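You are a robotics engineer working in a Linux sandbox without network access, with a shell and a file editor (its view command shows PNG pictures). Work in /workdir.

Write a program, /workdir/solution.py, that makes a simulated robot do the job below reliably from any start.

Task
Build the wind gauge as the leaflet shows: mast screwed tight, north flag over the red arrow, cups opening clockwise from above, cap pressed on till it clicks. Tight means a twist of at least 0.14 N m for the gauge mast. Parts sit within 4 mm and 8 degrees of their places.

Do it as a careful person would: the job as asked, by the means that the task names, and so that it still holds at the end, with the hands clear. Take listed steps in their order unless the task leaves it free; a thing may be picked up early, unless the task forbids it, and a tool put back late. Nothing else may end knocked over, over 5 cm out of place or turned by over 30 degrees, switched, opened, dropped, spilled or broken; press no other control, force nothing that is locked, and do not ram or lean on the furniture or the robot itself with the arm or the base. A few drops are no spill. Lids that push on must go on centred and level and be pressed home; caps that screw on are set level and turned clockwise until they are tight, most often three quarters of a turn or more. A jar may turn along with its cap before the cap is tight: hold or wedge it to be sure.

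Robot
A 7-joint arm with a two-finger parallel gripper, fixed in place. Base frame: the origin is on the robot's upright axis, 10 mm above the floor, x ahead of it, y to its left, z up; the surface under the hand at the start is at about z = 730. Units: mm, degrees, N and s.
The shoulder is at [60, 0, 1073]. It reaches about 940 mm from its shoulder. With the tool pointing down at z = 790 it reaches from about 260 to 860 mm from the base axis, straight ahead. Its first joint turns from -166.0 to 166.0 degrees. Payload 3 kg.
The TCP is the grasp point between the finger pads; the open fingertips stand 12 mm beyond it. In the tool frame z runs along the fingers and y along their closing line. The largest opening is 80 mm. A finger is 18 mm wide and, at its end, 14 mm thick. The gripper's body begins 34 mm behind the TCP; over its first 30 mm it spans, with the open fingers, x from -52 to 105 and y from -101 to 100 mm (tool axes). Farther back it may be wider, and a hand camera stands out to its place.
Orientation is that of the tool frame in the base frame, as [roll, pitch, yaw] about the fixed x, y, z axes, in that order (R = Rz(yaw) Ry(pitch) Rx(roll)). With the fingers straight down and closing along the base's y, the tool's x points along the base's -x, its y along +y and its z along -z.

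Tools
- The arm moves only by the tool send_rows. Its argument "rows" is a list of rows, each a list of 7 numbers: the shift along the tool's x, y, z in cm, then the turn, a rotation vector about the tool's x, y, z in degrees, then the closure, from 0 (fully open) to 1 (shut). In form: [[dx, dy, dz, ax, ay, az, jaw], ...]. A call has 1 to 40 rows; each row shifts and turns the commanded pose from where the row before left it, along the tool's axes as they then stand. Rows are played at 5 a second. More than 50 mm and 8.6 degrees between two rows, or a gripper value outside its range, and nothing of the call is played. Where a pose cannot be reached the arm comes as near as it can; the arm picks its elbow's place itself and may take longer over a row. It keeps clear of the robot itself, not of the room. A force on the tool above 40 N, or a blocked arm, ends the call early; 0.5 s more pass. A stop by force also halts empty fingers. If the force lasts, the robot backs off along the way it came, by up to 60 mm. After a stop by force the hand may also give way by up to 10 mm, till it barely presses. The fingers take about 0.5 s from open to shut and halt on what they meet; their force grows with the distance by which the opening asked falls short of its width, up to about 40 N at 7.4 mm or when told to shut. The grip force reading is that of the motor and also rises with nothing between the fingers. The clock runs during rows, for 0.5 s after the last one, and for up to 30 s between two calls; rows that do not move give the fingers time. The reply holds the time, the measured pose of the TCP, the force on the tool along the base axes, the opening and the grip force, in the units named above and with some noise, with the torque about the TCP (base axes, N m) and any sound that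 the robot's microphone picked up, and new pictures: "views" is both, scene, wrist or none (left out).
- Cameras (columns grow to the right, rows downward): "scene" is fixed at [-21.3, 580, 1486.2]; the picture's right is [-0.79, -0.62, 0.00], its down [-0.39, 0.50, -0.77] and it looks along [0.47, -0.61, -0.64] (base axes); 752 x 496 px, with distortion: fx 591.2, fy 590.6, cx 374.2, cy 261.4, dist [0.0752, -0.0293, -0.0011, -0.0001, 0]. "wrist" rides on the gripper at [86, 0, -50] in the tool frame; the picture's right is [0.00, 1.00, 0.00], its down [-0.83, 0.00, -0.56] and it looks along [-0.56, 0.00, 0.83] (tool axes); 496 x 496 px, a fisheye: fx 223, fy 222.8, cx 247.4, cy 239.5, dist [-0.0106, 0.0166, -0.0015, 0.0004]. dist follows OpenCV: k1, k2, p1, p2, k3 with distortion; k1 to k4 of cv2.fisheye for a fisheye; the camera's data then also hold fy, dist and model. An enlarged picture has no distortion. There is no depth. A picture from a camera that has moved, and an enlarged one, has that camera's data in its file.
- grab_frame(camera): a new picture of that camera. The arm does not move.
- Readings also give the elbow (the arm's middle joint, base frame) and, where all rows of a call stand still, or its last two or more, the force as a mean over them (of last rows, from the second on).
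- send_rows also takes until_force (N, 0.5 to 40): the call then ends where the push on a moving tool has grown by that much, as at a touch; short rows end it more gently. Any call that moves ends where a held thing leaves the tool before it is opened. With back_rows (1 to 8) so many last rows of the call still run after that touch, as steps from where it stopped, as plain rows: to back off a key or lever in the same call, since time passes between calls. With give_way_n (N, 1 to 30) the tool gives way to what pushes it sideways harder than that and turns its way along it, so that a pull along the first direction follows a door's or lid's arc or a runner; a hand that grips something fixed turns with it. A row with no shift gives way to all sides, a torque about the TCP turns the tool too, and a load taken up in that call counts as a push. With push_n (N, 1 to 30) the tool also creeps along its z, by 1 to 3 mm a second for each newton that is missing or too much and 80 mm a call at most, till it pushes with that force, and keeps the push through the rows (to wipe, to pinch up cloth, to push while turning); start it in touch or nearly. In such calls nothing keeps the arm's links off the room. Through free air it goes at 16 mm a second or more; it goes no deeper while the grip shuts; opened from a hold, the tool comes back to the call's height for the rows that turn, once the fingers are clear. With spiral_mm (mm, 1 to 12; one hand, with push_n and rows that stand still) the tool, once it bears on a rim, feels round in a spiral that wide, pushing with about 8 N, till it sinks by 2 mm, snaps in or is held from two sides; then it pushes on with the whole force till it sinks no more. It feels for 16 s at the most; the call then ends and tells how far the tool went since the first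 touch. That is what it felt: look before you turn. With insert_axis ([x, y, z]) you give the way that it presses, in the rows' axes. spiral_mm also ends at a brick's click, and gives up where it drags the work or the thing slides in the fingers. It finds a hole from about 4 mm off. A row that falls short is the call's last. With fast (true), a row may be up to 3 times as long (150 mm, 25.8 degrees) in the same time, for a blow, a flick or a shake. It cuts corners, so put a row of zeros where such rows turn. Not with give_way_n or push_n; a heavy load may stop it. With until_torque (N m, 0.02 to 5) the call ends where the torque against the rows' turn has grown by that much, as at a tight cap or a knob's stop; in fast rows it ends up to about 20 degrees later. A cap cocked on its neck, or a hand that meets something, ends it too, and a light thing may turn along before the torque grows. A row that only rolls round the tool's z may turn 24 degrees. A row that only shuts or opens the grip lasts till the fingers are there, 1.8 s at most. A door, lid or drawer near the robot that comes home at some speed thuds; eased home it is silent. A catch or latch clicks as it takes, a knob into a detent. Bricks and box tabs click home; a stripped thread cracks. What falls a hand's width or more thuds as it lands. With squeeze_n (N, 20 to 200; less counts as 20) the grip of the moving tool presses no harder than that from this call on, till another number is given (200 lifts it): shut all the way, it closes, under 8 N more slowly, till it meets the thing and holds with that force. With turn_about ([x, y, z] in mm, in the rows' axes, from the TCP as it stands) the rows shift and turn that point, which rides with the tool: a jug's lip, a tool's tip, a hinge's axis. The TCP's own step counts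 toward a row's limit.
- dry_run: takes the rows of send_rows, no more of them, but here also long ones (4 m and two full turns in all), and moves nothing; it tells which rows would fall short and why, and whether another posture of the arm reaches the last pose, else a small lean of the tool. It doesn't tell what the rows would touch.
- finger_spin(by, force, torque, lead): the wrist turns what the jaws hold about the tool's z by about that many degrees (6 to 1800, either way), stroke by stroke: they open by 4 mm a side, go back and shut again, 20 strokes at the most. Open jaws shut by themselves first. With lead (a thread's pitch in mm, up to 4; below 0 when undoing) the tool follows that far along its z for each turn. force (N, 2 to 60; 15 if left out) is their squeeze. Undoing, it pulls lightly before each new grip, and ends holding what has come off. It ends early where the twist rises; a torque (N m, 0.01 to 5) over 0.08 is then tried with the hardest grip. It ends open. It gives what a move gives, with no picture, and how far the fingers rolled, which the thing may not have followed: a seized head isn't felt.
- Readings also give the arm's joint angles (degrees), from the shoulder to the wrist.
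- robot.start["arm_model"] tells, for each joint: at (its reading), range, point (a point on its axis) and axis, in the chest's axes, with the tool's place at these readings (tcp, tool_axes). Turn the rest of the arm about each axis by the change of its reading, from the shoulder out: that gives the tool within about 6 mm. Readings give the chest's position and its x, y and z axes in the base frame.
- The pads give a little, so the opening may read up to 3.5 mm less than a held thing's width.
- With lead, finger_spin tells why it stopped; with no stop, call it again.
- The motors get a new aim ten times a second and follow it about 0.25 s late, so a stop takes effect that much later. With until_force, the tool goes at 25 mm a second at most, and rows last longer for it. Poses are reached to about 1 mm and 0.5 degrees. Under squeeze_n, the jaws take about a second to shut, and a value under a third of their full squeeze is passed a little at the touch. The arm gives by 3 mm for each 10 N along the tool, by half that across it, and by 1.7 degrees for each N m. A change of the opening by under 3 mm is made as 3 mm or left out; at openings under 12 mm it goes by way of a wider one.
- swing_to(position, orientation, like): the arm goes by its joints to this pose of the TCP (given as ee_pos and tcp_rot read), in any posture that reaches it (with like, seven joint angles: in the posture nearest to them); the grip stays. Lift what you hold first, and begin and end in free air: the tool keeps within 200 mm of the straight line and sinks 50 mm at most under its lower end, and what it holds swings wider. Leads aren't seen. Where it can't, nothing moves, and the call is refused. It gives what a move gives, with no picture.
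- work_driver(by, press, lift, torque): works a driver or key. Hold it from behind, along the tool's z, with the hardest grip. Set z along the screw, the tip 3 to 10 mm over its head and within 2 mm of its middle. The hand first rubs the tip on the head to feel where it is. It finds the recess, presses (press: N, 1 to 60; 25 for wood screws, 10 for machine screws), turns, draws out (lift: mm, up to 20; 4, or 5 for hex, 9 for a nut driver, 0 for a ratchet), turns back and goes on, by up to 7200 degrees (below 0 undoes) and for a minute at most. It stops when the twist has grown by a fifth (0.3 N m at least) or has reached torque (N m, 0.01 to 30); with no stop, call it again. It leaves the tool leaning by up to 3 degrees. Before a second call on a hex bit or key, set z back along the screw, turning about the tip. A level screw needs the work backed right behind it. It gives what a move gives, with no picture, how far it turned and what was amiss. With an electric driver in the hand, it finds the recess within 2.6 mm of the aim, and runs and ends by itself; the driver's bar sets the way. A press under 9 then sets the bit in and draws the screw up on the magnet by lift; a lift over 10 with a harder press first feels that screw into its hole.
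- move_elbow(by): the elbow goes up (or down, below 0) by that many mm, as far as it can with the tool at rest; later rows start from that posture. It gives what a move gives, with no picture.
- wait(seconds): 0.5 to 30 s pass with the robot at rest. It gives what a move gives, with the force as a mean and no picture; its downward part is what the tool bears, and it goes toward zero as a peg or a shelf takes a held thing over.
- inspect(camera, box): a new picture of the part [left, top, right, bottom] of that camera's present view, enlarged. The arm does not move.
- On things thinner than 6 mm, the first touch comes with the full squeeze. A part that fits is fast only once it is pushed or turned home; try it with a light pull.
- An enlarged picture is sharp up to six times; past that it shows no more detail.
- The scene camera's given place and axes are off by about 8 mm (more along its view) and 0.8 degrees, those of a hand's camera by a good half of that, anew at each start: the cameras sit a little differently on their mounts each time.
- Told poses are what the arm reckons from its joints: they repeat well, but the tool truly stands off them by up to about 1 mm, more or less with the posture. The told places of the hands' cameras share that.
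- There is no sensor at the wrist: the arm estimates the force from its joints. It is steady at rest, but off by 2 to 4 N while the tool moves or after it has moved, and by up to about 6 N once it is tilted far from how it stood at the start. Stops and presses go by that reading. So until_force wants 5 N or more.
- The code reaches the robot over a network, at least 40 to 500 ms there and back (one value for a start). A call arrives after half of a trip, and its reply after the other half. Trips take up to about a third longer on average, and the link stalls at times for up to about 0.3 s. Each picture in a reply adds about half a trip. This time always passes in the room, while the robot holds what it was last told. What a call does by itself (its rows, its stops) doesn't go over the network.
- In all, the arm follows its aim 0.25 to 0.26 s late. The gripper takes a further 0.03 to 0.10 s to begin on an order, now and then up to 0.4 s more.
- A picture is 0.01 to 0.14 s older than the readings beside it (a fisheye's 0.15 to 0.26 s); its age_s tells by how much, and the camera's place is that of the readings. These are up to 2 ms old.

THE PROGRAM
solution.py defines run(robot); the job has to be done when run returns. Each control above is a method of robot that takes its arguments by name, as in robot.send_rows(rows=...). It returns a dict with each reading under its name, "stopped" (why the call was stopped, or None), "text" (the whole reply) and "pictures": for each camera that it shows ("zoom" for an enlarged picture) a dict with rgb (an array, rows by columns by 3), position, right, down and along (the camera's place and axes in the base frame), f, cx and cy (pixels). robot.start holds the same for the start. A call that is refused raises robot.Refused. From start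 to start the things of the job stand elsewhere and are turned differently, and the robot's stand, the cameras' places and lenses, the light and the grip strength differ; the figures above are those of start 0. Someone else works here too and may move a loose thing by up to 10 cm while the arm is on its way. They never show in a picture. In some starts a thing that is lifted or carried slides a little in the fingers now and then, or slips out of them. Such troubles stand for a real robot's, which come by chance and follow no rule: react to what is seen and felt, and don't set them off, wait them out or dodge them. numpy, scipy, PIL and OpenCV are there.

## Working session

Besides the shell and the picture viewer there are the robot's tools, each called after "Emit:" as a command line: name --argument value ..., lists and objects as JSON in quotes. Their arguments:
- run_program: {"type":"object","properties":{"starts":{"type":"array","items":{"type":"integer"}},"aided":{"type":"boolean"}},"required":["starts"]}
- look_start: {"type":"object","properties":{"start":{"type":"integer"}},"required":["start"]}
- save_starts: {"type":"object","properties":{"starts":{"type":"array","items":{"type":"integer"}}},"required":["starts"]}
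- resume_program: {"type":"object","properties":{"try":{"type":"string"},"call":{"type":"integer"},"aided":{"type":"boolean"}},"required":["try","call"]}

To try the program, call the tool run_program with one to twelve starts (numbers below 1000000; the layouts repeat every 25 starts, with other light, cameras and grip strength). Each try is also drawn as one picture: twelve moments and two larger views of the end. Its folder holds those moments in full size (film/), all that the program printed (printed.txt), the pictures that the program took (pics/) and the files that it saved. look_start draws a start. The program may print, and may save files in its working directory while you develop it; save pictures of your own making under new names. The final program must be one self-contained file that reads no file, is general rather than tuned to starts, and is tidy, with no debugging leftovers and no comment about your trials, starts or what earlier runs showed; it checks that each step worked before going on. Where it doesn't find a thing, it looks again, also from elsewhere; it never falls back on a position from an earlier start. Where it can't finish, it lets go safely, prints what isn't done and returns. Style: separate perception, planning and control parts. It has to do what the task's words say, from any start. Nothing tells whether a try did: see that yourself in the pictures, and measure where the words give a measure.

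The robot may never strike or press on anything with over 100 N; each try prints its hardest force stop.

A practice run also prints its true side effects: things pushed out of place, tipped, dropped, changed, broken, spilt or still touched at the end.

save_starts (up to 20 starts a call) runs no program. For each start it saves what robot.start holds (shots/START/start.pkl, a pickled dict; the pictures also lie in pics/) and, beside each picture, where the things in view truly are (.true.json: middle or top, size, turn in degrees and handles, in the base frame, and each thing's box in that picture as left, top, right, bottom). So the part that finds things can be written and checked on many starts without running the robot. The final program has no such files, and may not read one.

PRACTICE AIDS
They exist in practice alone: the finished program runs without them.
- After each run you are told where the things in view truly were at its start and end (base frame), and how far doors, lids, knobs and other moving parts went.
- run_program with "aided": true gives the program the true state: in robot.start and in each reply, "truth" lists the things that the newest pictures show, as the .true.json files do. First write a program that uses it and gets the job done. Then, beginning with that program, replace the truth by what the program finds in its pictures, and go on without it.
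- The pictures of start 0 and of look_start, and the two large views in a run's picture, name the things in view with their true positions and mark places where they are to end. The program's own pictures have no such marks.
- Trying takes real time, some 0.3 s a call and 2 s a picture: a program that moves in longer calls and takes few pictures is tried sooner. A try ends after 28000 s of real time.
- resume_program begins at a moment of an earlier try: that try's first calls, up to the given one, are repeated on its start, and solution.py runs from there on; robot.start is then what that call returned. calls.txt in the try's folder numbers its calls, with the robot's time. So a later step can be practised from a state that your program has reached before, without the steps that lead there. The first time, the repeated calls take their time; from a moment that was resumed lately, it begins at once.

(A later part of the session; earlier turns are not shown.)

```bash
cd /workdir && cat src/44_planner.py
```

```text
# =============================================================================
# Planning: ways for the hand
# =============================================================================

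MARGIN, ARM_MARGIN = 0.8, 12.0
FREE_AIR = 20.0
PAD_MIDDLE, FINGERTIP = 3.0, 12.0
HEADROOM = 12.0


@dataclass
class Load:
    """The jaws' opening, and the shape that they hold with its pose in the tool frame."""
    opening: float
    shape: Shape = None
    held: np.ndarray = None

    def clearance(self, obstacles, tool, enough):
        least = obstacles.clearance(hand_shape(round(self.opening)), tool, enough)
        return least if self.shape is None else obstacles.clearance(self.shape, tool @ self.held, least)


@dataclass
class Approach:
    """Tool poses joined by straight lines, from free air to the work, and the posture at the first."""
    poses: list
    posture: np.ndarray


def way_out(tool):
    """The most upward direction along the pads' faces."""
    closing = tool[:3, 1]
    return unit(UP - closing[2] * closing)


class Router:
    """Finds ways from free air to the work, and swings through free air."""

    def __init__(self, kinematics, world):
        self.kinematics, self.world = kinematics, world
        self.refused = []

    def arm_room(self, obstacles, posture, enough):
        """By how much the forearm and the wrist exceed their margin, up to enough."""
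        (points,), (axes,), _ = self.kinematics.chain(posture)
        forearm = pose(points[5], np.c_[np.cross(axes[5], axes[4]), axes[5], axes[4]])
        wrist = pose(points[5], np.c_[np.cross(axes[6], axes[5]), -axes[5], axes[6]])
        return obstacles.clearance(WRIST, wrist,
                                   obstacles.clearance(FOREARM, forearm, enough + ARM_MARGIN)) - ARM_MARGIN

    def room(self, obstacles, postures, load):
        """The clearance of the arm, the hand and its load in each posture, up to FREE_AIR."""
        return (self.arm_room(obstacles, posture, load.clearance(obstacles, tool, FREE_AIR))
                for posture, tool in zip(np.atleast_2d(postures), self.kinematics.chain(postures)[2]))

    def is_free(self, obstacles, posture, load):
        return next(self.room(obstacles, posture, load)) > FREE_AIR - 0.01

    def follow(self, posture, tool):
        """The posture after a short straight move to this pose, or None where the arm can't follow."""
        (after,), (reached,) = self.kinematics.solve(tool, posture)
        return after if reached and np.abs(after - posture).max() < 30 else None

    def gate(self, tool, posture, load):
        """The nearest pose in free air that a straight move reaches, with its posture; or None."""
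        near, wide = self.world.obstacles(), self.world.obstacles(cluttered=True)
        inward = unit((self.kinematics.shoulder - tool[:3, 3]) * (1, 1, 0))
        outward = unit((tool[:3, 3] - self.world.tray[:3, 3]) * (1, 1, 0))
        least, least_for_arm = load.clearance(near, tool, 4.0) - 0.6, self.arm_room(near, posture, 0.0) - 2
        ways = [(way, posture) for way in unit([UP, UP - tool[:3, 2], -tool[:3, 2], 2 * UP + inward, UP + outward])]
        for length in np.arange(0, 330, 8.0):
            open_ways = []
            for way, posture in ways:
                T = shift(*way * length) @ tool
                posture = self.follow(posture, T) if load.clearance(near, T, 4.0) >= least else None
                if posture is not None and self.arm_room(near, posture, 0.0) >= least_for_arm:
                    if self.is_free(wide, posture, load):
                        return T, posture
                    open_ways.append((way, posture))
            ways = open_ways
        return None

    def approach(self, tool, posture, lift, load):
        """The way to a tool pose that ends with a move against the vector lift, or None."""
        hover = shift(*lift) @ tool
        obstacles = self.world.obstacles()
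        for share in np.linspace(0, 1, 4):
            posture = self.follow(posture, shift(*lift * share) @ tool)
            if posture is None or self.arm_room(obstacles, posture, 0.0) < -2:
                return None
        gate = self.gate(hover, posture, load)
        return gate and Approach([gate[0], hover, tool], gate[1])

    def raised(self, posture):
        """Postures with the tool higher up and nearer to the robot."""
        tool = self.kinematics.tool_at(posture)
        inward = (self.kinematics.shoulder - tool[:3, 3]) * (1, 1, 0)
        pull = unit(inward) * np.clip(np.linalg.norm(inward) - 480, -60, 150)
        targets = [shift(*UP * rise + share * pull) @ tool for rise in (50, 120, 200, 280) for share in (0, 1)]
        postures, reached = self.kinematics.solve(np.array(targets), [posture] * len(targets))
        return list(postures[reached])

    def swings(self, start, end, load):
        """The postures through which the arm best swings from start to end, or None. A load is kept over the tray."""
        obstacles = self.world.obstacles(cluttered=True)
        least = min(14.0, *(room - 1 for room in self.room(obstacles, [start, end], load)))
        nodes = [start, end] + self.raised(start) + self.raised(end) + self.raised((start + end) / 2)

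        @functools.lru_cache(maxsize=None)
        def is_clear(a, b):
            if any(np.abs(nodes[a] - first).max() < 6 and np.abs(nodes[b] - last).max() < 15
                   for first, last in self.refused):
                return False
            distance, angle = gap(self.kinematics.tool_at(nodes[a]), self.kinematics.tool_at(nodes[b]))
            count = int(max(distance / 15 + angle / 6, np.abs(nodes[a] - nodes[b]).max() / 4)) + 3
            return all(room >= least for room in self.room(obstacles, np.linspace(nodes[a], nodes[b], count), load))

        @functools.lru_cache(maxsize=None)
        def cost(a, b):
            effort = 25 + np.linalg.norm((nodes[a] - nodes[b]) * JOINT_EFFORT)
            if load.shape is None:
                return effort
            places = apply(inverse(self.world.tray),
                           self.kinematics.chain(np.linspace(nodes[a], nodes[b], 7))[2][:, :3, 3])
            return effort * (1 + np.maximum(TRAY_FRONT + 60 - places[:, 1], 0).mean() / 30)

        paths = [(0, *stops, 1) for count in range(3) for stops in itertools.permutations(range(2, len(nodes)), count)]
        for path in sorted(paths, key=lambda path: sum(map(cost, path, path[1:]))):
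            if all(is_clear(a, b) for a, b in zip(path, path[1:])):
                return [nodes[k] for k in path[1:]]
        return None

    def viewpoints(self, point, distance, sights, mount, start, load):
        """Postures in free air from which the wrist camera sees the point, the best first.

        sights holds (direction of sight, cost) pairs; mount is the camera's pose in the tool frame.
        """
        obstacles = self.world.obstacles(cluttered=True)
        tools, costs = [], []
        for sight, cost in sights:
            for bearing in heading(point - self.kinematics.shoulder) + np.arange(0, 360, 90):
                across = unit(np.cross(sight, turn("z", bearing)[:3, 0]))
                camera = pose(point - distance * sight, np.c_[np.cross(across, sight), across, sight])
                tools.append(camera @ turn("y", 20) @ shift(*-mount[:3, 3]))
                costs.append(cost)
        options = [(cost + self.kinematics.strain(found[0])[0] + np.linalg.norm((found[0] - start) * JOINT_EFFORT) / 100, found[0])
                   for cost, found in zip(costs, self.kinematics.postures(tools)) if len(found)]
        for _, posture in sorted(options, key=lambda option: option[0]):
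            if self.is_free(obstacles, posture, load):
                yield posture


# =============================================================================
# Planning: grips, and transfers of a part from where it lies to where it belongs
# =============================================================================

@dataclass
class Grip:
    """How the hand takes a part: the tool's pose in the part's frame, and the opening on the way there."""
    hold: Hold
    tool: np.ndarray
    opening: float
    cost: float


@dataclass
class Goal:
    """A pose for a part, reached straight down from lift mm above; without a seat, it is on the tray."""
    pose: np.ndarray
    lift: float
    cost: float = 0.0
    seat: Seat = None


@dataclass
class Transfer:
    part: Part
    grip: Grip
    goal: Goal
    cost: float
    way_in: Approach = None


def release_opening(hold):
    return float(np.clip(hold.width + 8, 13, 80))


def seat_goals(kind, seats, cost=0.0):
    return [Goal(seat.pose @ shift(z=drop) @ twin, seat.depth - drop + HEADROOM, cost + drop / 20, seat)
            for seat in seats for twin in kind.twins() for drop in seat.drops]


def parking_goals(poses, costs=itertools.repeat(0.0)):
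    """A part that lay askew may have to be let go a little above the tray."""
    return [Goal(shift(z=drop) @ T, 20, cost + drop / 3) for T, cost in zip(poses, costs)
            for drop in (0.6, 2, 4, 7, 11)]


def bite(points):
    """How far inside the pads' outline these points of the tool frame lie."""
    return np.minimum(9 - np.abs(points[:, 0]), np.minimum(points[:, 2] + 5.3, FINGERTIP - points[:, 2]))


class Planner:
    """Chooses grips that suit both ends of a transfer."""
    LEANS = range(-80, 81, 5)

    def __init__(self, router):
        self.router, self.kinematics, self.world = router, router.kinematics, router.world
        self.shunned = []

    def grips(self, kind, T, obstacles):
        """The grips on a part at this pose that leave the hand clear of the obstacles."""
        own = apply(T, kind.shape.cloud)
        grips = []
        for hold, flip in itertools.product(kind.holds, (1, -1)):
            frame = T @ hold.frame
            closing, out = flip * frame[:3, 1], way_out(frame)
            if abs(closing[2]) > 0.8:
                continue
            axes = np.c_[np.cross(closing, -out), closing, -out]
            for lean, (x, z, cost) in itertools.product(self.LEANS, hold.anchors):
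                tool = pose(apply(frame, (x, 0, z)), axes) @ turn("y", lean) @ shift(z=-PAD_MIDDLE)
                if not self.kinematics.may_reach(tool):
                    continue
                for spare, penalty in ((12, 0), (6, 0.7)):
                    opening = max(hold.width + spare, 13.0)
                    clear = self._backed_off(tool, out, opening, obstacles)
                    weakness = None if clear is None else self._weakness(hold, frame, clear, own)
                    if weakness is not None:
                        overhang = max(np.linalg.norm((own.mean(axis=0) - clear[:3, 3])[:2]) - 28, 0)
                        grips.append(Grip(hold, inverse(T) @ clear, opening,
                                          cost + penalty + weakness + abs(lean) / 50 + overhang / 25))
                        break
        return grips

    def rough_grips(self, kind, T, obstacles):
        """Level grips across a part's bulk in all directions, which do to move it to a better place."""
        own = apply(T, kind.shape.cloud)
        middle = own.mean(axis=0)
        inward = unit((self.kinematics.shoulder - middle) * (1, 1, 0))
        points = [(middle, 0), ((middle + T[:3, 3]) / 2, 0), (middle + 7 * inward, 2), (middle + 13 * inward, 5)]
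        grips = []
        for (point, cost), yaw, lean in itertools.product(points, range(0, 360, 8), range(-20, 61, 8)):
            tool = shift(*point) @ turn("z", yaw) @ UPSIDE_DOWN @ turn("y", lean) @ shift(z=-PAD_MIDDLE)
            local = apply(inverse(tool), own)
            across = np.r_[local[np.abs(local[:, 0]) < 11, 1], 0]
            tool, opening = tool @ shift(y=(across.min() + across.max()) / 2), np.ptp(across) + 10
            tool = self._backed_off(tool, UP, opening,
                                    obstacles) if opening <= 80 and self.kinematics.may_reach(tool) else None
            if tool is not None:
                local = apply(inverse(tool), own)
                caught = np.sum(bite(local) > 0.5)
                slack = np.ptp(across) - np.ptp(np.r_[local[bite(local) > 3, 1], 0])
                if caught >= 12 and hand_shape(round(opening)).distance(local).min() > MARGIN:
                    hold = Hold(inverse(T) @ tool, np.ptp(across), squeeze=LIGHT_SQUEEZE)
                    grips.append(Grip(hold, hold.frame, opening, 3 + cost + 60 / caught + slack / 10 + abs(lean) / 50))
        return grips

    @staticmethod
    def _backed_off(tool, out, opening, obstacles):
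        """The tool's pose drawn back just far enough to clear the obstacles, or None."""
        back = 0.0
        for _ in range(6):
            T = shift(*out * back) @ tool
            lack = MARGIN - obstacles.clearance(hand_shape(round(opening)), T, MARGIN)
            if lack < 0.05:
                return T
            back += lack / out[2]
            if back > 16:
                break
        return None

    @staticmethod
    def _weakness(hold, frame, tool, own):
        """The cost of a small touch between the pads and the part; None where the hand can't hold it so."""
        back = inverse(tool)
        points = apply(back @ frame, np.insert(hold.patch, 1, 0, axis=1))
        depths = bite(points)
        size = np.linalg.norm(np.ptp(points[depths > 0], axis=0)) if depths.max() > 1.5 else 0
        if size < 2.5 or hand_shape(round(hold.width) + 3).distance(apply(back, own)).min() < 0.3:
            return None
        return 12 / size + 2 / depths.max()

    def _ease(self, tools, openings, obstacles, lifts, margin=MARGIN - 0.2):
        """For each tool pose how hard it is to work there; None where it can't be done."""
        results = [None] * len(tools)
        tight = {}
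        for k, (tool, opening, moves) in enumerate(zip(tools, openings, lifts)):
            if tool[2, 2] < -0.08 - 0.04 * margin and self.kinematics.may_reach(tool):
                hand = hand_shape(round(opening))
                if obstacles.clearance(hand, tool, MARGIN) > margin:
                    steps = [shift(*move * share) @ tool for move in moves
                             for share in np.linspace(0, 1, int(np.linalg.norm(move) / 8) + 2)[1:]]
                    least = min(obstacles.clearance(hand, T, 4.0) for T in steps)
                    setbacks = sum(np.all(np.less(gap(tool, T), (25, 22))) for T in self.shunned)
                    if least > margin and setbacks < 3:
                        tight[k] = (4 - least) / 3 + 2 * setbacks
        for k, found in zip(tight, self.kinematics.postures([tools[k] for k in tight])):
            for posture in found:
                room = self.router.arm_room(obstacles, posture, 20.0)
                if room > margin:
                    results[k] = tight[k] + (20 - room) / 20 + self.kinematics.strain(posture)[0]
                    break
        return results

    def _reachable(self, grips, T, obstacles):
        tools = [T @ grip.tool for grip in grips]
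        eases = self._ease(tools, [grip.opening for grip in grips], obstacles, [[30 * way_out(tool)] for tool in tools])
        return sorted((replace(grip, cost=grip.cost + ease) for grip, ease in zip(grips, eases) if ease is not None),
                      key=lambda grip: grip.cost)

    def picks(self, part, rough=False):
        """The grips with which the arm can take the part, the best first."""
        obstacles = self.world.obstacles(without=(part,))
        grips = (self.rough_grips if rough else self.grips)(part.kind, part.pose, obstacles)
        return self._reachable(grips, part.pose, obstacles)

    def placements(self, part, grips, goals, enough=12, **options):
        """Transfers that bring the part to a goal with one of the grips, the best first."""
        obstacles = self.world.obstacles(without=(part,))
        pairs = sorted((Transfer(part, grip, goal, grip.cost + goal.cost) for grip in grips for goal in goals),
                       key=lambda t: t.cost)
        found = []
        for first in range(0, min(len(pairs), 20000), 200):
            batch = pairs[first:first + 200]
            if len(found) >= enough and found[enough - 1].cost < batch[0].cost + 0.5:
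                break
            tools = [t.goal.pose @ t.grip.tool for t in batch]
            eases = self._ease(tools, [release_opening(t.grip.hold) for t in batch], obstacles,
                               [[t.goal.lift * UP, 25 * way_out(tool)] for t, tool in zip(batch, tools)], **options)
            found += [replace(t, cost=t.cost + ease) for t, ease in zip(batch, eases) if ease is not None]
            found.sort(key=lambda t: t.cost)
        return found

    def way_to_pick(self, part, grip):
        tool = part.pose @ grip.tool
        return self.way(tool, 30 * way_out(tool), Load(grip.opening))

    def way_to_place(self, transfer):
        load = Load(transfer.grip.hold.width, transfer.part.kind.shape, inverse(transfer.grip.tool))
        with self.world.supposing(transfer.part):
            return self.way(transfer.goal.pose @ transfer.grip.tool, transfer.goal.lift * UP, load)

    def way(self, tool, lift, load):
        ways = (self.router.approach(tool, posture, lift, load) for posture in self.kinematics.postures([tool])[0])
        return next(filter(None, ways), None)

    def _ways_down(self, tools, opening):
        """The ways down to these poses of the empty hand, the easiest first."""
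        eases = self._ease(tools, [opening] * len(tools), self.world.obstacles(), [[30 * UP]] * len(tools))
        ranked = sorted((ease, k) for k, ease in enumerate(eases) if ease is not None)
        return filter(None, (self.way(tools[k], 30 * UP, Load(opening)) for _, k in ranked))

    def ways_from_above(self, T, opening):
        """Ways for the empty hand to a pose's origin, pointing down its z."""
        return self._ways_down([T @ turn("z", yaw) @ UPSIDE_DOWN for yaw in range(0, 360, 15)], opening)

    def ways_from_aside(self, T, opening, sweep):
        """Ways for the pads to either side of a pose's origin, from which the hand can sweep clockwise about its z."""
        obstacles = self.world.obstacles()

        def arc(tool):
            return [T @ turn("z", -angle) @ inverse(T) @ tool for angle in np.linspace(0, sweep, 5)]

        def arm_follows(way):
            posture, (gate, _, tool) = way.posture, way.poses
            for step in [shift(*(gate - tool)[:3, 3] * share) @ tool for share in np.linspace(1, 0, 8)] + arc(tool):
                posture = self.router.follow(posture, step)
                if posture is None or self.router.arm_room(obstacles, posture, 0.0) < -2:
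                    return False
            return True

        tools = [T @ turn("z", yaw) @ UPSIDE_DOWN @ turn("y", lean) @ shift(z=-PAD_MIDDLE)
                 for yaw in range(0, 360, 2) for lean in (-60, -55, 80)]
        tools = [tool
                 for tool in tools if all(Load(opening).clearance(obstacles, step, 2.0) > 1.5 for step in arc(tool))]
        return filter(arm_follows, self._ways_down(tools, opening))

    def direct(self, part, grips, goals):
        """The best transfer of the part to one of the goals, or None."""
        ways = {}
        for transfer in self.placements(part, grips, goals)[:40]:
            if id(transfer.grip) not in ways:
                ways[id(transfer.grip)] = self.way_to_pick(part, transfer.grip)
            transfer.way_in = ways[id(transfer.grip)]
            if transfer.way_in and self.way_to_place(transfer):
                return transfer
        return None

    def free_spots(self, part, count=7):
        """Clear places on the tray for the part, the handiest first."""
        spots = apply(self.world.tray, [(x, y, 0) for x in range(-400, 401, 20) for y in range(-170, 81, 20)])
        points = np.concatenate(self.world.obstacles(without=(part,)).clouds)
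        tall = np.r_[points[points[:, 2] > self.world.tray[2, 3] + 35], apply(self.world.base.pose, circle(100, 0))]
        room = cKDTree(np.r_[points, tall][:, :2]).query(spots[:, :2])[0] - part.kind.shape.radius
        elbow_room = cKDTree(tall[:, :2]).query(spots[:, :2])[0]
        reach = np.linalg.norm((spots - self.kinematics.shoulder)[:, :2], axis=1)
        merit = np.minimum(room, 40) / 20 + np.minimum(elbow_room, 150) / 50 - np.abs(reach - 500) / 120
        chosen = []
        for k in np.argsort(-merit):
            if room[k] > 8 and len(chosen) < count and all(np.linalg.norm(spots[k] - other) > 70 for other in chosen):
                chosen.append(spots[k])
        return chosen

    def parking_poses(self, part, rest):
        """The part's poses at free places and in various directions, for one way of resting."""
        return [set_down(part.kind.shape, turn("z", yaw) @ rest, spot) for spot in self.free_spots(part)
                for yaw in range(0, 360, 30)]

    @staticmethod
    def tray_rests(kind):
        """The ways in which a part is laid on the tray: one with a tenon on its face."""
        return [rest for rest in kind.rests + kind.falls if abs(rest[2, 1]) > 0.9] if kind.has_tenon else kind.rests

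    def staged(self, part, grips, goals):
        """The best transfer to a free place from which another grip brings the part to a goal, or None."""
        obstacles = self.world.obstacles(without=(part,))
        ground = Obstacles(obstacles.blocks, obstacles.clouds[-1:])
        poses, costs = [], []
        for family in filter(None, (self.parking_poses(part, rest) for rest in self.tray_rests(part.kind) if grips)):
            finals = {}
            for transfer in self.placements(part, self.grips(part.kind, family[0], ground), goals, enough=30)[:40]:
                if len(finals) < 12 and id(transfer.grip) not in finals and self.way_to_place(transfer):
                    finals[id(transfer.grip)] = replace(transfer.grip, cost=transfer.cost)
            for T in family:
                reachable = self._reachable(list(finals.values()), T, obstacles)
                if reachable:
                    cost = reachable[0].cost + 1.5 / len(reachable)
                    poses += [T] + [T @ teeter for teeter in part.kind.teeters]
                    costs += [cost] + [cost + 3] * len(part.kind.teeters)
        return self.direct(part, thinned(np.array(grips), 40), parking_goals(poses, costs))

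    def tipped(self, part, grips):
        """The best transfer that lays an upturned part on its side, from where it can be set upright; or None."""
        if part.pose[2, 2] > -0.9 or part.kind.period:
            return None
        leaning = [grip for grip in grips if 35 < angle_between(grip.tool[:3, 2], UP) < 55]
        poses = [T @ twin for T in self.parking_poses(part, ON_SIDE)[:36] for twin in part.kind.twins()]
        return self.direct(part, thinned(np.array(leaning), 9), parking_goals(poses))

    def aside(self, part, stands=()):
        """The best transfer to one of the stands or to any other free place, or None."""
        def elsewhere(rests):
            poses = [T for rest in rests for T in self.parking_poses(part, rest)
                     if np.linalg.norm(apply(T, part.kind.shape.middle) - part.middle) > 60]
            return parking_goals(poses, np.linspace(0, 2, len(poses)))

        grips = thinned(np.array(self.picks(part)), 40)
        transfer = self.direct(part, grips, seat_goals(part.kind, stands)) if part.kind.has_tenon else None
        if transfer or part.seat:
            return transfer
        return (self.direct(part, grips, elsewhere(self.tray_rests(part.kind)))
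                or self.direct(part, self.picks(part, rough=True)[:40], elsewhere([pose(axes=part.pose[:3, :3])])))

    def toward(self, part, goals):
        """The next transfer on the part's way to a goal, or None. Where no one grip does, it is first laid down elsewhere."""
        grips = self.picks(part)
        return (self.direct(part, grips, goals) or self.staged(part, grips, goals) or self.tipped(part, grips)
                or (self.aside(part) if len(grips) < 15 else None))
```

```bash
cd /workdir && cat src/50_control.py src/52_scout.py
```

```text
# =============================================================================
# Control: the arm and the cameras
# =============================================================================

class Setback(Exception):
    """A step has not gone as planned."""


class NoWay(Setback):
    """The arm can't get to a pose."""


class Knock(Setback):
    """The hand has met something where nothing should be."""


class Arm:
    """The robot's moves, in poses of the base frame, and its newest readings."""
    ROW_TIME, MOST_ROWS = 0.2, 40

    def __init__(self, robot):
        self.robot = robot
        self.sounds = ""
        self._read(robot.start)
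        self.closure = self._closure(self.opening)

    def _read(self, reply):
        self.tool = pose(reply["ee_pos"], Rotation.from_euler("xyz", reply["tcp_rot"], degrees=True).as_matrix())
        self.joints = np.array(reply["joint angles"], float)
        self.force = np.array(reply["force"], float)
        self.opening = reply["opening"]
        self.stopped = reply.get("stopped")
        self.text = reply.get("text", "")  # dev
        self.sounds += "".join(line for line in reply.get("text", "").splitlines() if line.startswith("heard"))

    @staticmethod
    def _closure(opening):
        return float(np.clip(1 - opening / 80, 0, 1))

    def play(self, rows, **options):
        """Plays rows of shifts in mm and turns; tells whether they were stopped."""
        rows = [[*(float(v) / 10 for v in row[:3]), *map(float, row[3:]), self.closure] for row in rows]
        for first in range(0, len(rows), self.MOST_ROWS):
            self._read(self.robot.send_rows(rows=rows[first:first + self.MOST_ROWS], **options))
            if self.stopped:
                break
        return bool(self.stopped)

    def glide(self, *targets, speed, **options):
        """Moves the tool along straight lines; tells whether it was stopped."""
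        rows, here = [], self.tool
        for target in targets:
            change = to_vector(inverse(here) @ target)
            count = int(max(np.linalg.norm(change[:3]) / (speed * self.ROW_TIME), np.linalg.norm(change[3:]) / 4)) + 1
            steps = [from_vector(change * k / count) for k in range(count + 1)]
            rows += [to_vector(inverse(a) @ b) for a, b in zip(steps, steps[1:])]
            here = target
        return self.play(rows, **options)

    def feel(self, *targets, speed=25, force=9):
        """Moves slowly until the tool meets something; tells whether it did."""
        return self.glide(*targets, speed=speed, until_force=force)

    def nudge(self, *vectors, **options):
        """Feels its way along the vectors, one after the other, without turning."""
        return self.feel(*(shift(*way) @ self.tool for way in np.cumsum(vectors, axis=0)), **options)

    def swing(self, tool, posture):
        angles = Rotation.from_matrix(tool[:3, :3]).as_euler("xyz", degrees=True)
        self._read(self.robot.swing_to(position=tool[:3, 3].tolist(), orientation=angles.tolist(),
                                       like=posture.tolist()))

    def set_opening(self, opening, squeeze=FULL_SQUEEZE):
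        self.closure = self._closure(opening)
        self.play([np.zeros(6)], squeeze_n=squeeze)

    def settle(self):
        self._read(self.robot.wait(seconds=0.5))

    def spin(self, **options):
        self._read(self.robot.finger_spin(**options))
        self.closure = self._closure(self.opening)


class Cameras:
    """Takes enlarged pictures."""

    def __init__(self, robot, arm):
        self.robot, self.arm = robot, arm
        self.lenses = robot.start["pictures"]
        self.told_mount = inverse(arm.tool) @ camera_pose(self.lenses["wrist"])
        self.error = np.eye(4)

    @property
    def mount(self):
        return self.told_mount @ self.error

    def scene(self):
        height, width = self.lenses["scene"]["rgb"].shape[:2]
        picture = self.robot.inspect(camera="scene", box=[0, 0, width, height])["pictures"]["zoom"]
        return View(picture, camera_pose(picture))

    def wrist(self, point, radius):
        """A view of the ball about the point."""
        lens = self.lenses["wrist"]
        centre = apply(inverse(self.arm.tool @ self.mount), point)
        right = unit(np.cross((0, 1, 0), centre))
        down = np.cross(unit(centre), right)
        pixels = lens_pixels(lens, centre + radius * np.array([right, -right, down, -down]))
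        size = np.array(lens["rgb"].shape[1::-1])
        window = np.r_[np.clip(pixels.min(axis=0), 0, size - 40), np.clip(pixels.max(axis=0), 40, size)]
        picture = self.robot.inspect(camera="wrist", box=window.round().astype(int).tolist())["pictures"]["zoom"]
        return View(picture, camera_pose(picture) @ self.error)


class Mover:
    """Carries out the router's ways, and keeps track of what the hand holds."""

    def __init__(self, arm, router):
        self.arm, self.router = arm, router
        self.part = self.held = None
        self.came_from = arm.tool

    @property
    def load(self):
        return Load(self.arm.opening, self.part and self.part.kind.shape, self.held)

    def withdraw(self):
        """Brings the hand into free air. Until a clear way shows, it feels its way up and then back to where it came from."""
        for step in range(12):
            tool = self.arm.tool
            gate = self.router.gate(tool, self.arm.joints, self.load)
            if gate is not None:
                break
            self.arm.nudge(20 * (way_out(tool) if step < 2 else unit((self.came_from - tool)[:3, 3] + 5 * step * UP)))
        else:
            raise Setback("there is no clear way out for the hand")
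        if gap(gate[0], self.arm.tool)[0] > 10 and self.arm.glide(gate[0], speed=60):
            raise Setback("the hand met something on its way out")

    def travel(self, posture):
        """Swings through free air to the posture."""
        self.withdraw()
        for _ in range(8):
            path = self.router.swings(self.arm.joints, posture, self.load)
            if path is None:
                break
            try:
                for stop in path:
                    self.arm.swing(self.router.kinematics.tool_at(stop), stop)
                    if self.arm.stopped:
                        raise Setback("a swing was stopped")
                return
            except self.arm.robot.Refused:
                self.router.refused.append((self.arm.joints, stop))
        raise NoWay("the arm has no way to a pose")

    def hover(self, approach):
        """Goes along the approach up to its last leg."""
        self.travel(approach.posture)
        self.came_from = self.arm.tool
        if self.arm.feel(approach.poses[1]):
            raise Knock("the hand met something on its way in")


# =============================================================================
# Control: looking for things
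# =============================================================================

BENCH_LEVEL = 745.0
SPOT_SPACING = 50


def grid_of_spots(half_length, half_width):
    return np.array([(x, y, 0) for x in range(-half_length, half_length + 1, SPOT_SPACING)
                     for y in range(-half_width, half_width + 1, SPOT_SPACING)])


def find_base(arm, cameras, kinematics):
    """The base's rough pose, from the scene camera or else from the wrist camera swept over the bench."""
    def views():
        yield cameras.scene()
        start = arm.joints
        for swing in (0, 30, 60, -30):
            posture = start + (swing, 0, 0, -15, 0, 15, 0)
            arm.swing(kinematics.tool_at(posture), posture)
            arm.settle()
            yield cameras.wrist(apply(arm.tool, (-50, 0, 330)), 300)
            yield cameras.scene()

    for view in views():
        fits = search(BASE, [view], red_spots(view, BENCH_LEVEL), 55)
        if fits and fits[0][0] > 0.45:
            return upright(fits[0][1])
    raise Setback("the base is nowhere to be seen")


class Scout:
    """Moves the wrist camera about and keeps the world up to date."""

    def __init__(self, mover, cameras):
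        self.mover, self.cameras = mover, cameras
        self.arm, self.router, self.world = mover.arm, mover.router, mover.router.world
        self.mistaken = []
        self.slants = itertools.cycle(((0, 0), (25, 0), (30, 70), (30, -70)))

    def picture(self, point, radius, without=()):
        """A view from where the hand is, in which the hand and the other known things are accounted for."""
        view = self.cameras.wrist(point, radius)
        view.blockers.append((hand_outline(round(self.arm.opening)), self.arm.tool))
        for shape, T in self.world.bodies(without):
            view.account_for(shape, T)
        return view

    def sights(self, point, pitch, bearing=0.0, loose=False):
        """Lines of sight near the one that leans by pitch, toward a bearing counted from the arm's; with their costs."""
        outward = heading(point - self.router.kinematics.shoulder)

        def sight(lean, way):
            return (turn("z", outward + way) @ turn("y", -lean))[:3, 2] * -1

        wanted = sight(pitch, bearing)
        others = [sight(lean, way) for lean in range(12, 65, 12) for way in range(0, 360, 30)]
        return [(s, angle_between(s, wanted) / 12) for s in [wanted] + others if loose or angle_between(s, wanted) < 35]

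    def look(self, point, radius, distance, sights, without=()):
        """A view of the ball about the point along one of the sights, or None if the arm reaches none."""
        self.mover.withdraw()
        for farther in (1, 1.2):
            postures = self.router.viewpoints(point, distance * farther, sights, self.cameras.mount, self.arm.joints,
                                              self.mover.load)
            for posture in itertools.islice(postures, 4):
                with contextlib.suppress(NoWay):
                    self.mover.travel(posture)
                    self.arm.settle()
                    return self.picture(point, radius, without)
        return None

    def views_of(self, part, T, pitch, radius, count, without=()):
        """Views of a part at this pose from well apart, in which little hides it. A cup has to show which way it faces."""
        shape = part.kind.shape
        point, marks = apply(T, shape.middle), apply(T, thinned(shape.skin, 30))
        others = [(other, inverse(P)) for other, P in self.world.bodies((part,))
                  if np.linalg.norm((apply(P, other.middle) - point)[:2]) < 250 and apply(P, other.corners)[:, 2].max() > point[2] + 8]

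        def drawback(sight):
            hidden = [other.hides(apply(back, point - 300 * sight), apply(back, marks)) for other, back in others]
            is_edge_on = part.kind is CUP and abs(sight @ T[:3, 1]) < 0.62
            return abs(angle_between(sight, -UP) - pitch) / 15 + 5 * np.any(hidden, axis=0).mean() + 2.2 * is_edge_on

        sights = [(s, drawback(s)) for s, _ in self.sights(point, pitch, loose=True)]
        views = []
        for _ in range(count):
            view = self.look(point, radius, 290, sorted(sights, key=lambda s: s[1])[:36], (part, *without))
            if view is not None:
                views.append(view)
                sights = [(s, cost) for s, cost in sights if angle_between(s, point - view.eye) > 27]
        return views

    def measure_base(self):
        """Finds the base's exact pose and, with it, how the wrist camera truly sits."""
        point = apply(self.world.tray, (0, 0, 30))
        view = self.look(point, 150, 400, self.sights(point, 20))
        fits = search(BASE, [self._bare(view)], [self.world.tray[:3, 3]], 70) if view else []
        if not fits or fits[0][0] < LIKELY:
            raise Setback("the base is not where the first look showed it")
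        self.world.lay_out(upright(fits[0][1]))
        point = apply(self.world.tray, (0, 0, 30))
        self.arm.set_opening(44)
        views, pad_views = [], []
        for pitch, bearing in ((45, 0), (42, 70), (25, 140), (25, -140), (42, -70)):
            view = self.look(point, 92, 300, self.sights(point, pitch, bearing))
            if view:
                views.append(self._bare(view))
                pad_views.append((self.cameras.wrist(self.arm.tool[:3, 3], 45), self.arm.tool, self.arm.opening))
        result = calibrate(views, self.world.tray, pad_views)
        if result is None:
            raise Setback("the views of the base don't agree")
        self.cameras.error = result[0]
        self.world.lay_out(result[1])
        for view in views: view.camera = view.told @ result[0]  # dev
        show("base", views, BASE.shape, self.world.tray, to_vector(self.cameras.error))  # dev

    @staticmethod
    def _bare(view):
        """The view with only the hand accounted for."""
        del view.blockers[1:]
        return view

    def measure_leaflet(self):
        point = apply(self.world.tray, (0, 260, 100))
        view = self.look(point, 300, 480, self.sights(point, 45))
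        self.world.leaflet = view and locate_leaflet(view, self.world.tray)
        show("leaflet", [view], LEAFLET.shape, self.world.leaflet)  # dev

    def _likelihood(self, part):
        """A function that tells how likely a pose is for the part.

        The part has to be on the bench, in nothing else and not where it was sought in vain.
        It is seldom far off the tray, and with nothing to prop it, it seldom hovers or, if a vane, stands on edge.
        """
        shape, others = part.kind.shape, self.world.bodies((part,))
        barred = [spot for kind, spot in self.mistaken if kind is part.kind]
        barred += [apply(P, shape.middle) for other, P in others if other is shape]

        def likelihood(T):
            points, middle = apply(T, thinned(shape.skin, 100)), apply(T, shape.middle)
            lowest = apply(T, shape.corners)[:, 2].min() - self.world.tray[2, 3]
            gaps = np.array([other.distance(apply(inverse(P), points)) for other, P in others])
            possible = (TABLE_LEVEL - 12 < lowest < MAST_TOP and np.mean(gaps < -1.5, axis=1).max() < 0.3
                        and all(np.linalg.norm(spot - middle) > 15 for spot in barred))
            is_odd = gaps.min() > 3 and (lowest > 8 or part.kind in (TAIL, POINTER) and abs(T[2, 1]) < 0.4)
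            off_tray = GROUND[0].distance(apply(inverse(self.world.tray), [middle]) * (1, 1, 0))[0]
            return possible * (0.65 if is_odd else 1) * np.clip(1.1 - off_tray / 400, 0.75, 1)

        return likelihood

    def _take_stock(self, parts, views, spots):
        """Finds the parts in wide views, one after the other; returns those whose places are in doubt.

        A doubtful fit doesn't overrule where a part was last seen.
        """
        last_poses = [part.pose for part in parts]
        for part in parts:
            part.pose = part.seat = None
        for view in views if self.world.leaflet is not None else ():
            view.account_for(LEAFLET.shape, self.world.leaflet)
        doubtful = []
        for part, last in zip(parts, last_poses):
            guesses = homes(part.kind, self.world.tray) + [last] * (last is not None)
            score, T = locate(part.kind, views, guesses, spots, 0.72 * SPOT_SPACING, self._likelihood(part))
            log("stock", part.kind.name, round(score, 2), T)  # dev
            part.pose = T if score > LIKELY else None
            if score < CERTAIN + 0.04:
                doubtful.append(part)
                part.pose = part.pose if last is None else last
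            for view in views if part.pose is not None else ():
                view.account_for(part.kind.shape, part.pose)
        show_all("stock", views, self.world)  # dev
        return doubtful

    def survey(self):
        """Looks over the whole bench, each time at another slant; returns the loose parts whose places are in doubt."""
        slant = next(self.slants)
        loose = [part for part in self.world.parts if not part.mounted and part is not self.mover.part]
        points = apply(self.world.tray, [(x, -25, 10) for x in range(-380, 381, 190)])
        views = [self.look(point, 235, 430, self.sights(point, *slant), loose) for point in points[::-1]]
        spots = apply(self.world.tray, grid_of_spots(580, 225))
        return self._take_stock(loose, [view for view in views if view], spots)

    def look_around(self, point):
        """Looks for the loose parts near a point, and for those that are lost."""
        loose = [part for part in self.world.parts if not part.mounted and part is not self.mover.part
                 and (part.pose is None or np.linalg.norm((part.middle - point)[:2]) < 130)]
        point = np.r_[point[:2], self.world.tray[2, 3]]
        view = self.look(point, 190, 400, self.sights(point, 0), loose)
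        if view:
            self._take_stock(loose, [view], point + grid_of_spots(125, 125))

    def examine(self, part):
        """Measures a loose part from near by, again if the views were chosen for another pose; tells whether it is there."""
        for _ in range(2):
            views = self.views_of(part, part.pose, 25, max(70, part.kind.shape.radius + 20), 2)
            spot, flatness = np.r_[part.middle[:2], self.world.tray[2, 3]], abs(part.pose[2, 1])
            score, T = locate(part.kind, views, [part.pose], [spot], 30, self._likelihood(part), enough=0.75)
            show("examine " + part.kind.name, views, part.kind.shape, T, score)  # dev
            part.pose = T if score > SURE - 0.08 else None
            if part.pose is None or np.linalg.norm((part.middle - spot)[:2]) < 20 and abs(T[2, 1]) > flatness - 0.3:
                break
        return part.pose is not None

    def measure(self, part, least=LIKELY, pitch=40):
        """Measures a part that sits in a seat or carries one; tells whether it is there."""
        kind = part.kind
        views = self.views_of(part, part.pose, pitch, max(45, kind.shape.radius + 15), 2)
        if part.seat:
            is_screwed_down = kind is MAST and part.mounted
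            score, T = locate_seated(kind, part.pose, views, () if is_screwed_down else np.r_[-3, 3:part.seat.depth:3])
        else:
            score, T = locate_standing(kind, part.pose, views)
        if not kind.period:
            T = T @ turn("z", heading((inverse(T) @ part.pose)[:3, 0]))
        show("measure " + kind.name, views, kind.shape, T, score, to_vector(inverse(part.pose) @ T))  # dev
        if score > least:
            self.world.move(part, T)
        return score > least

    def measure_carrier(self, carrier):
        """Measures a carrier; where it isn't clearly seen, the base may have been moved with all that is on it."""
        if self.measure(carrier, SURE - 0.05):
            return
        base = self.world.base
        views = self.views_of(base, base.pose, 35, 190, 2, [part for part in self.world.parts if part.seat])
        fits = search(BASE, views, [base.pose[:3, 3]], 110)
        if fits and fits[0][0] > LIKELY and np.any(np.greater(gap(fits[0][1], base.pose), (8, 4))):
            self.world.move(base, upright(fits[0][1]))
        self.measure(base)
        if not self.measure(carrier, pitch=28):
            raise Setback(f"the {carrier.kind.name} is not where it was")

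    def is_seated(self, part):
        """Whether a part sits in its seat. A look that says no is checked from elsewhere."""
        expected = part.pose
        for pitch in (40, 58):
            self.world.move(part, expected)
            if self.measure(part, pitch=pitch) and part.seat.holds(part, loosely=True):
                return True
        return False

    def sight_from_above(self, part, point):
        """Corrects a part's pose by a look at the point where the hand is about to take it."""
        shape = part.kind.shape
        self.arm.settle()
        view = self.picture(point, min(shape.radius + 25, 60), (part,))
        score, T = locate_below(part.kind, part.pose, view)
        show("hover " + part.kind.name, [view], shape, T, score, to_vector(inverse(part.pose) @ T))  # dev
        if score < LIKELY - 0.05:
            raise Setback(f"the {part.kind.name} is no longer where it lay")
        part.pose = T

    def sight_carrier(self, carrier, view):
        """Corrects a carrier's pose by the view from the hand's place over its seat."""
        kind = carrier.kind
        views = [view] + ([self.picture(carrier.pose[:3, 3], kind.shape.radius + 5)] if kind in SPINNERS else [])
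        for view in views:
            view.blockers = [(other, T) for other, T in view.blockers if T is not carrier.pose]
            view.blockers.append((self.mover.part.kind.shape, self.arm.tool @ self.mover.held))
        score, T = locate_carrier(kind, carrier.pose, views)
        show("carrier " + kind.name, views, kind.shape, T, score, to_vector(inverse(carrier.pose) @ T))  # dev
        if score > LIKELY:
            self.world.move(carrier, T)

    def pin_down(self, part):
        """Makes sure of a part's pose. One that has left its seat unseen is sought there again the next time."""
        seat = part.seat
        if seat:
            self.measure_carrier(seat.carrier)
            if self.is_seated(part):
                return
        part.seat = None
        if not self._track_down(part):
            part.seat, part.pose = seat, seat and seat.pose
            raise Setback(f"the {part.kind.name} is nowhere to be seen")

    def _track_down(self, part):
        """Looks ever more widely for a loose part; tells whether it is found."""
        last = None if part.pose is None else part.middle
        if last is not None and self.examine(part):
            return True
        searches = [functools.partial(self.look_around, last)] * (last is not None)
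        for widen in searches + [self.survey] * 2:
            widen()
            if part.pose is not None:
                spot = part.middle
                if self.examine(part):
                    return True
                self.mistaken = [*self.mistaken[-8:], (part.kind, spot)]
        return False
```

```bash
cd /workdir && grep -n -B2 -A2 'ON_SIDE, turn("x", -90),$' src/20_kit.py; grep -n -B4 -A3 'range(-30, 31)' src/36_locate.py; grep -n -B8 -A5 'merits = ' src/36_locate.py; grep -n -B4 -A3 'room / 25' src/40_arm.py; grep -n -B3 -A3 'thinned(np.flatnonzero((left' src/32_search.py
```

```text
188-NORTH, EAST, SOUTH, WEST = FLAGS
189-CUP = Kind("wind cup", cup_shape(), 360,
190:           round_holds(CUP_RADIUS, (-9.6, 6.1), [(-2, 0)], CUP_AXIS) + foot_holds(), (ON_SIDE, turn("x", -90),
191-                                                                                      np.eye(4)))
192-SPINNERS = (BOOM, ROTOR)
157-    """The pose of the leaflet, which stands behind the tray, or None."""
158-    template = Template(LEAFLET.shape)
159-    guesses = []
160-    for y in range(150, 300, 15):
161:        guesses += template.slid([base @ shift(0, y, TABLE_LEVEL) @ turn("z", yaw) for yaw in range(-30, 31)], [view],
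162-                                 80)
163-    poses = [fit_pose(LEAFLET.shape, T, [view], (12, 8, 4, 2), (30, 30, 0.01, 0.01, 0.01, 10))
164-             for _, T in distinct(guesses, LEAFLET.shape, 8, 8)]
183-    def oddness(T):
184-        change = to_vector(T @ inverse(held))
185-        slides = np.maximum(ways @ change[:3], 0)
186-        strays = np.linalg.norm(change[:3] - slides[:, None] * ways, axis=1)
187-        return np.min(0.003 * slides + 0.012 * strays) + np.abs(change[3:]) @ (0.002, 0.006, 0.002)
188-
189-    def likeliest():
190-        extents = np.array([edge_evidence(shape, tool @ T, view)[0] + 1 for _, T in fits])
191:        merits = np.array([score - LIKELY for score, _ in fits]) * np.sqrt(extents / extents.max()) - [oddness(T)
192-                                                                                                       for _, T in fits]
193-        return fits[0] if merits[0] > merits.max() - 0.03 else fits[merits.argmax()]
194-
195-    fits = [fitted(held, 1.8, (0.7, 0.7, 0.7, 1.5, 1, 1.5))]
196-    if fits[0][0] < 0.8:
92-        """How awkward postures are: near a limit, stretched out, or with the elbow swung aside."""
93-        joints = np.atleast_2d(joints)
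94-        room = np.minimum(joints - self.low, self.high - joints)
95-        room[:, 3] = np.minimum(room[:, 3], joints[:, 3] - STRAIGHTEST_ELBOW + 3)
96:        return np.sum(np.maximum(1 - room / 25, 0) ** 2,
97-                      axis=1) * 3 + (joints[:, 2] / 70) ** 2 + (joints[:, 4] / 150) ** 2
98-
99-    def postures(self, targets):
116-        sight = unit(apply(inverse(T), view.eye) - shape.middle)
117-        left, right = shape.edge_left @ sight > 0, shape.edge_right @ sight > 0
118-        pixels, normals = edge_pixels(shape, T, view,
119:                                      thinned(np.flatnonzero((left ^ right) | (left & shape.edge_sharp)), 110))
120-        layers = np.round(np.arctan2(normals[:, 1], normals[:, 0]) * DIRECTIONS / np.pi).astype(int) % DIRECTIONS
121-        skin = self.painted[shape.skin_normal[self.painted] @ sight > 0.3]
122-        paint = clues.scores(DIRECTIONS + self.paints[skin], view.project(apply(T, shape.skin[skin])), steps)
```

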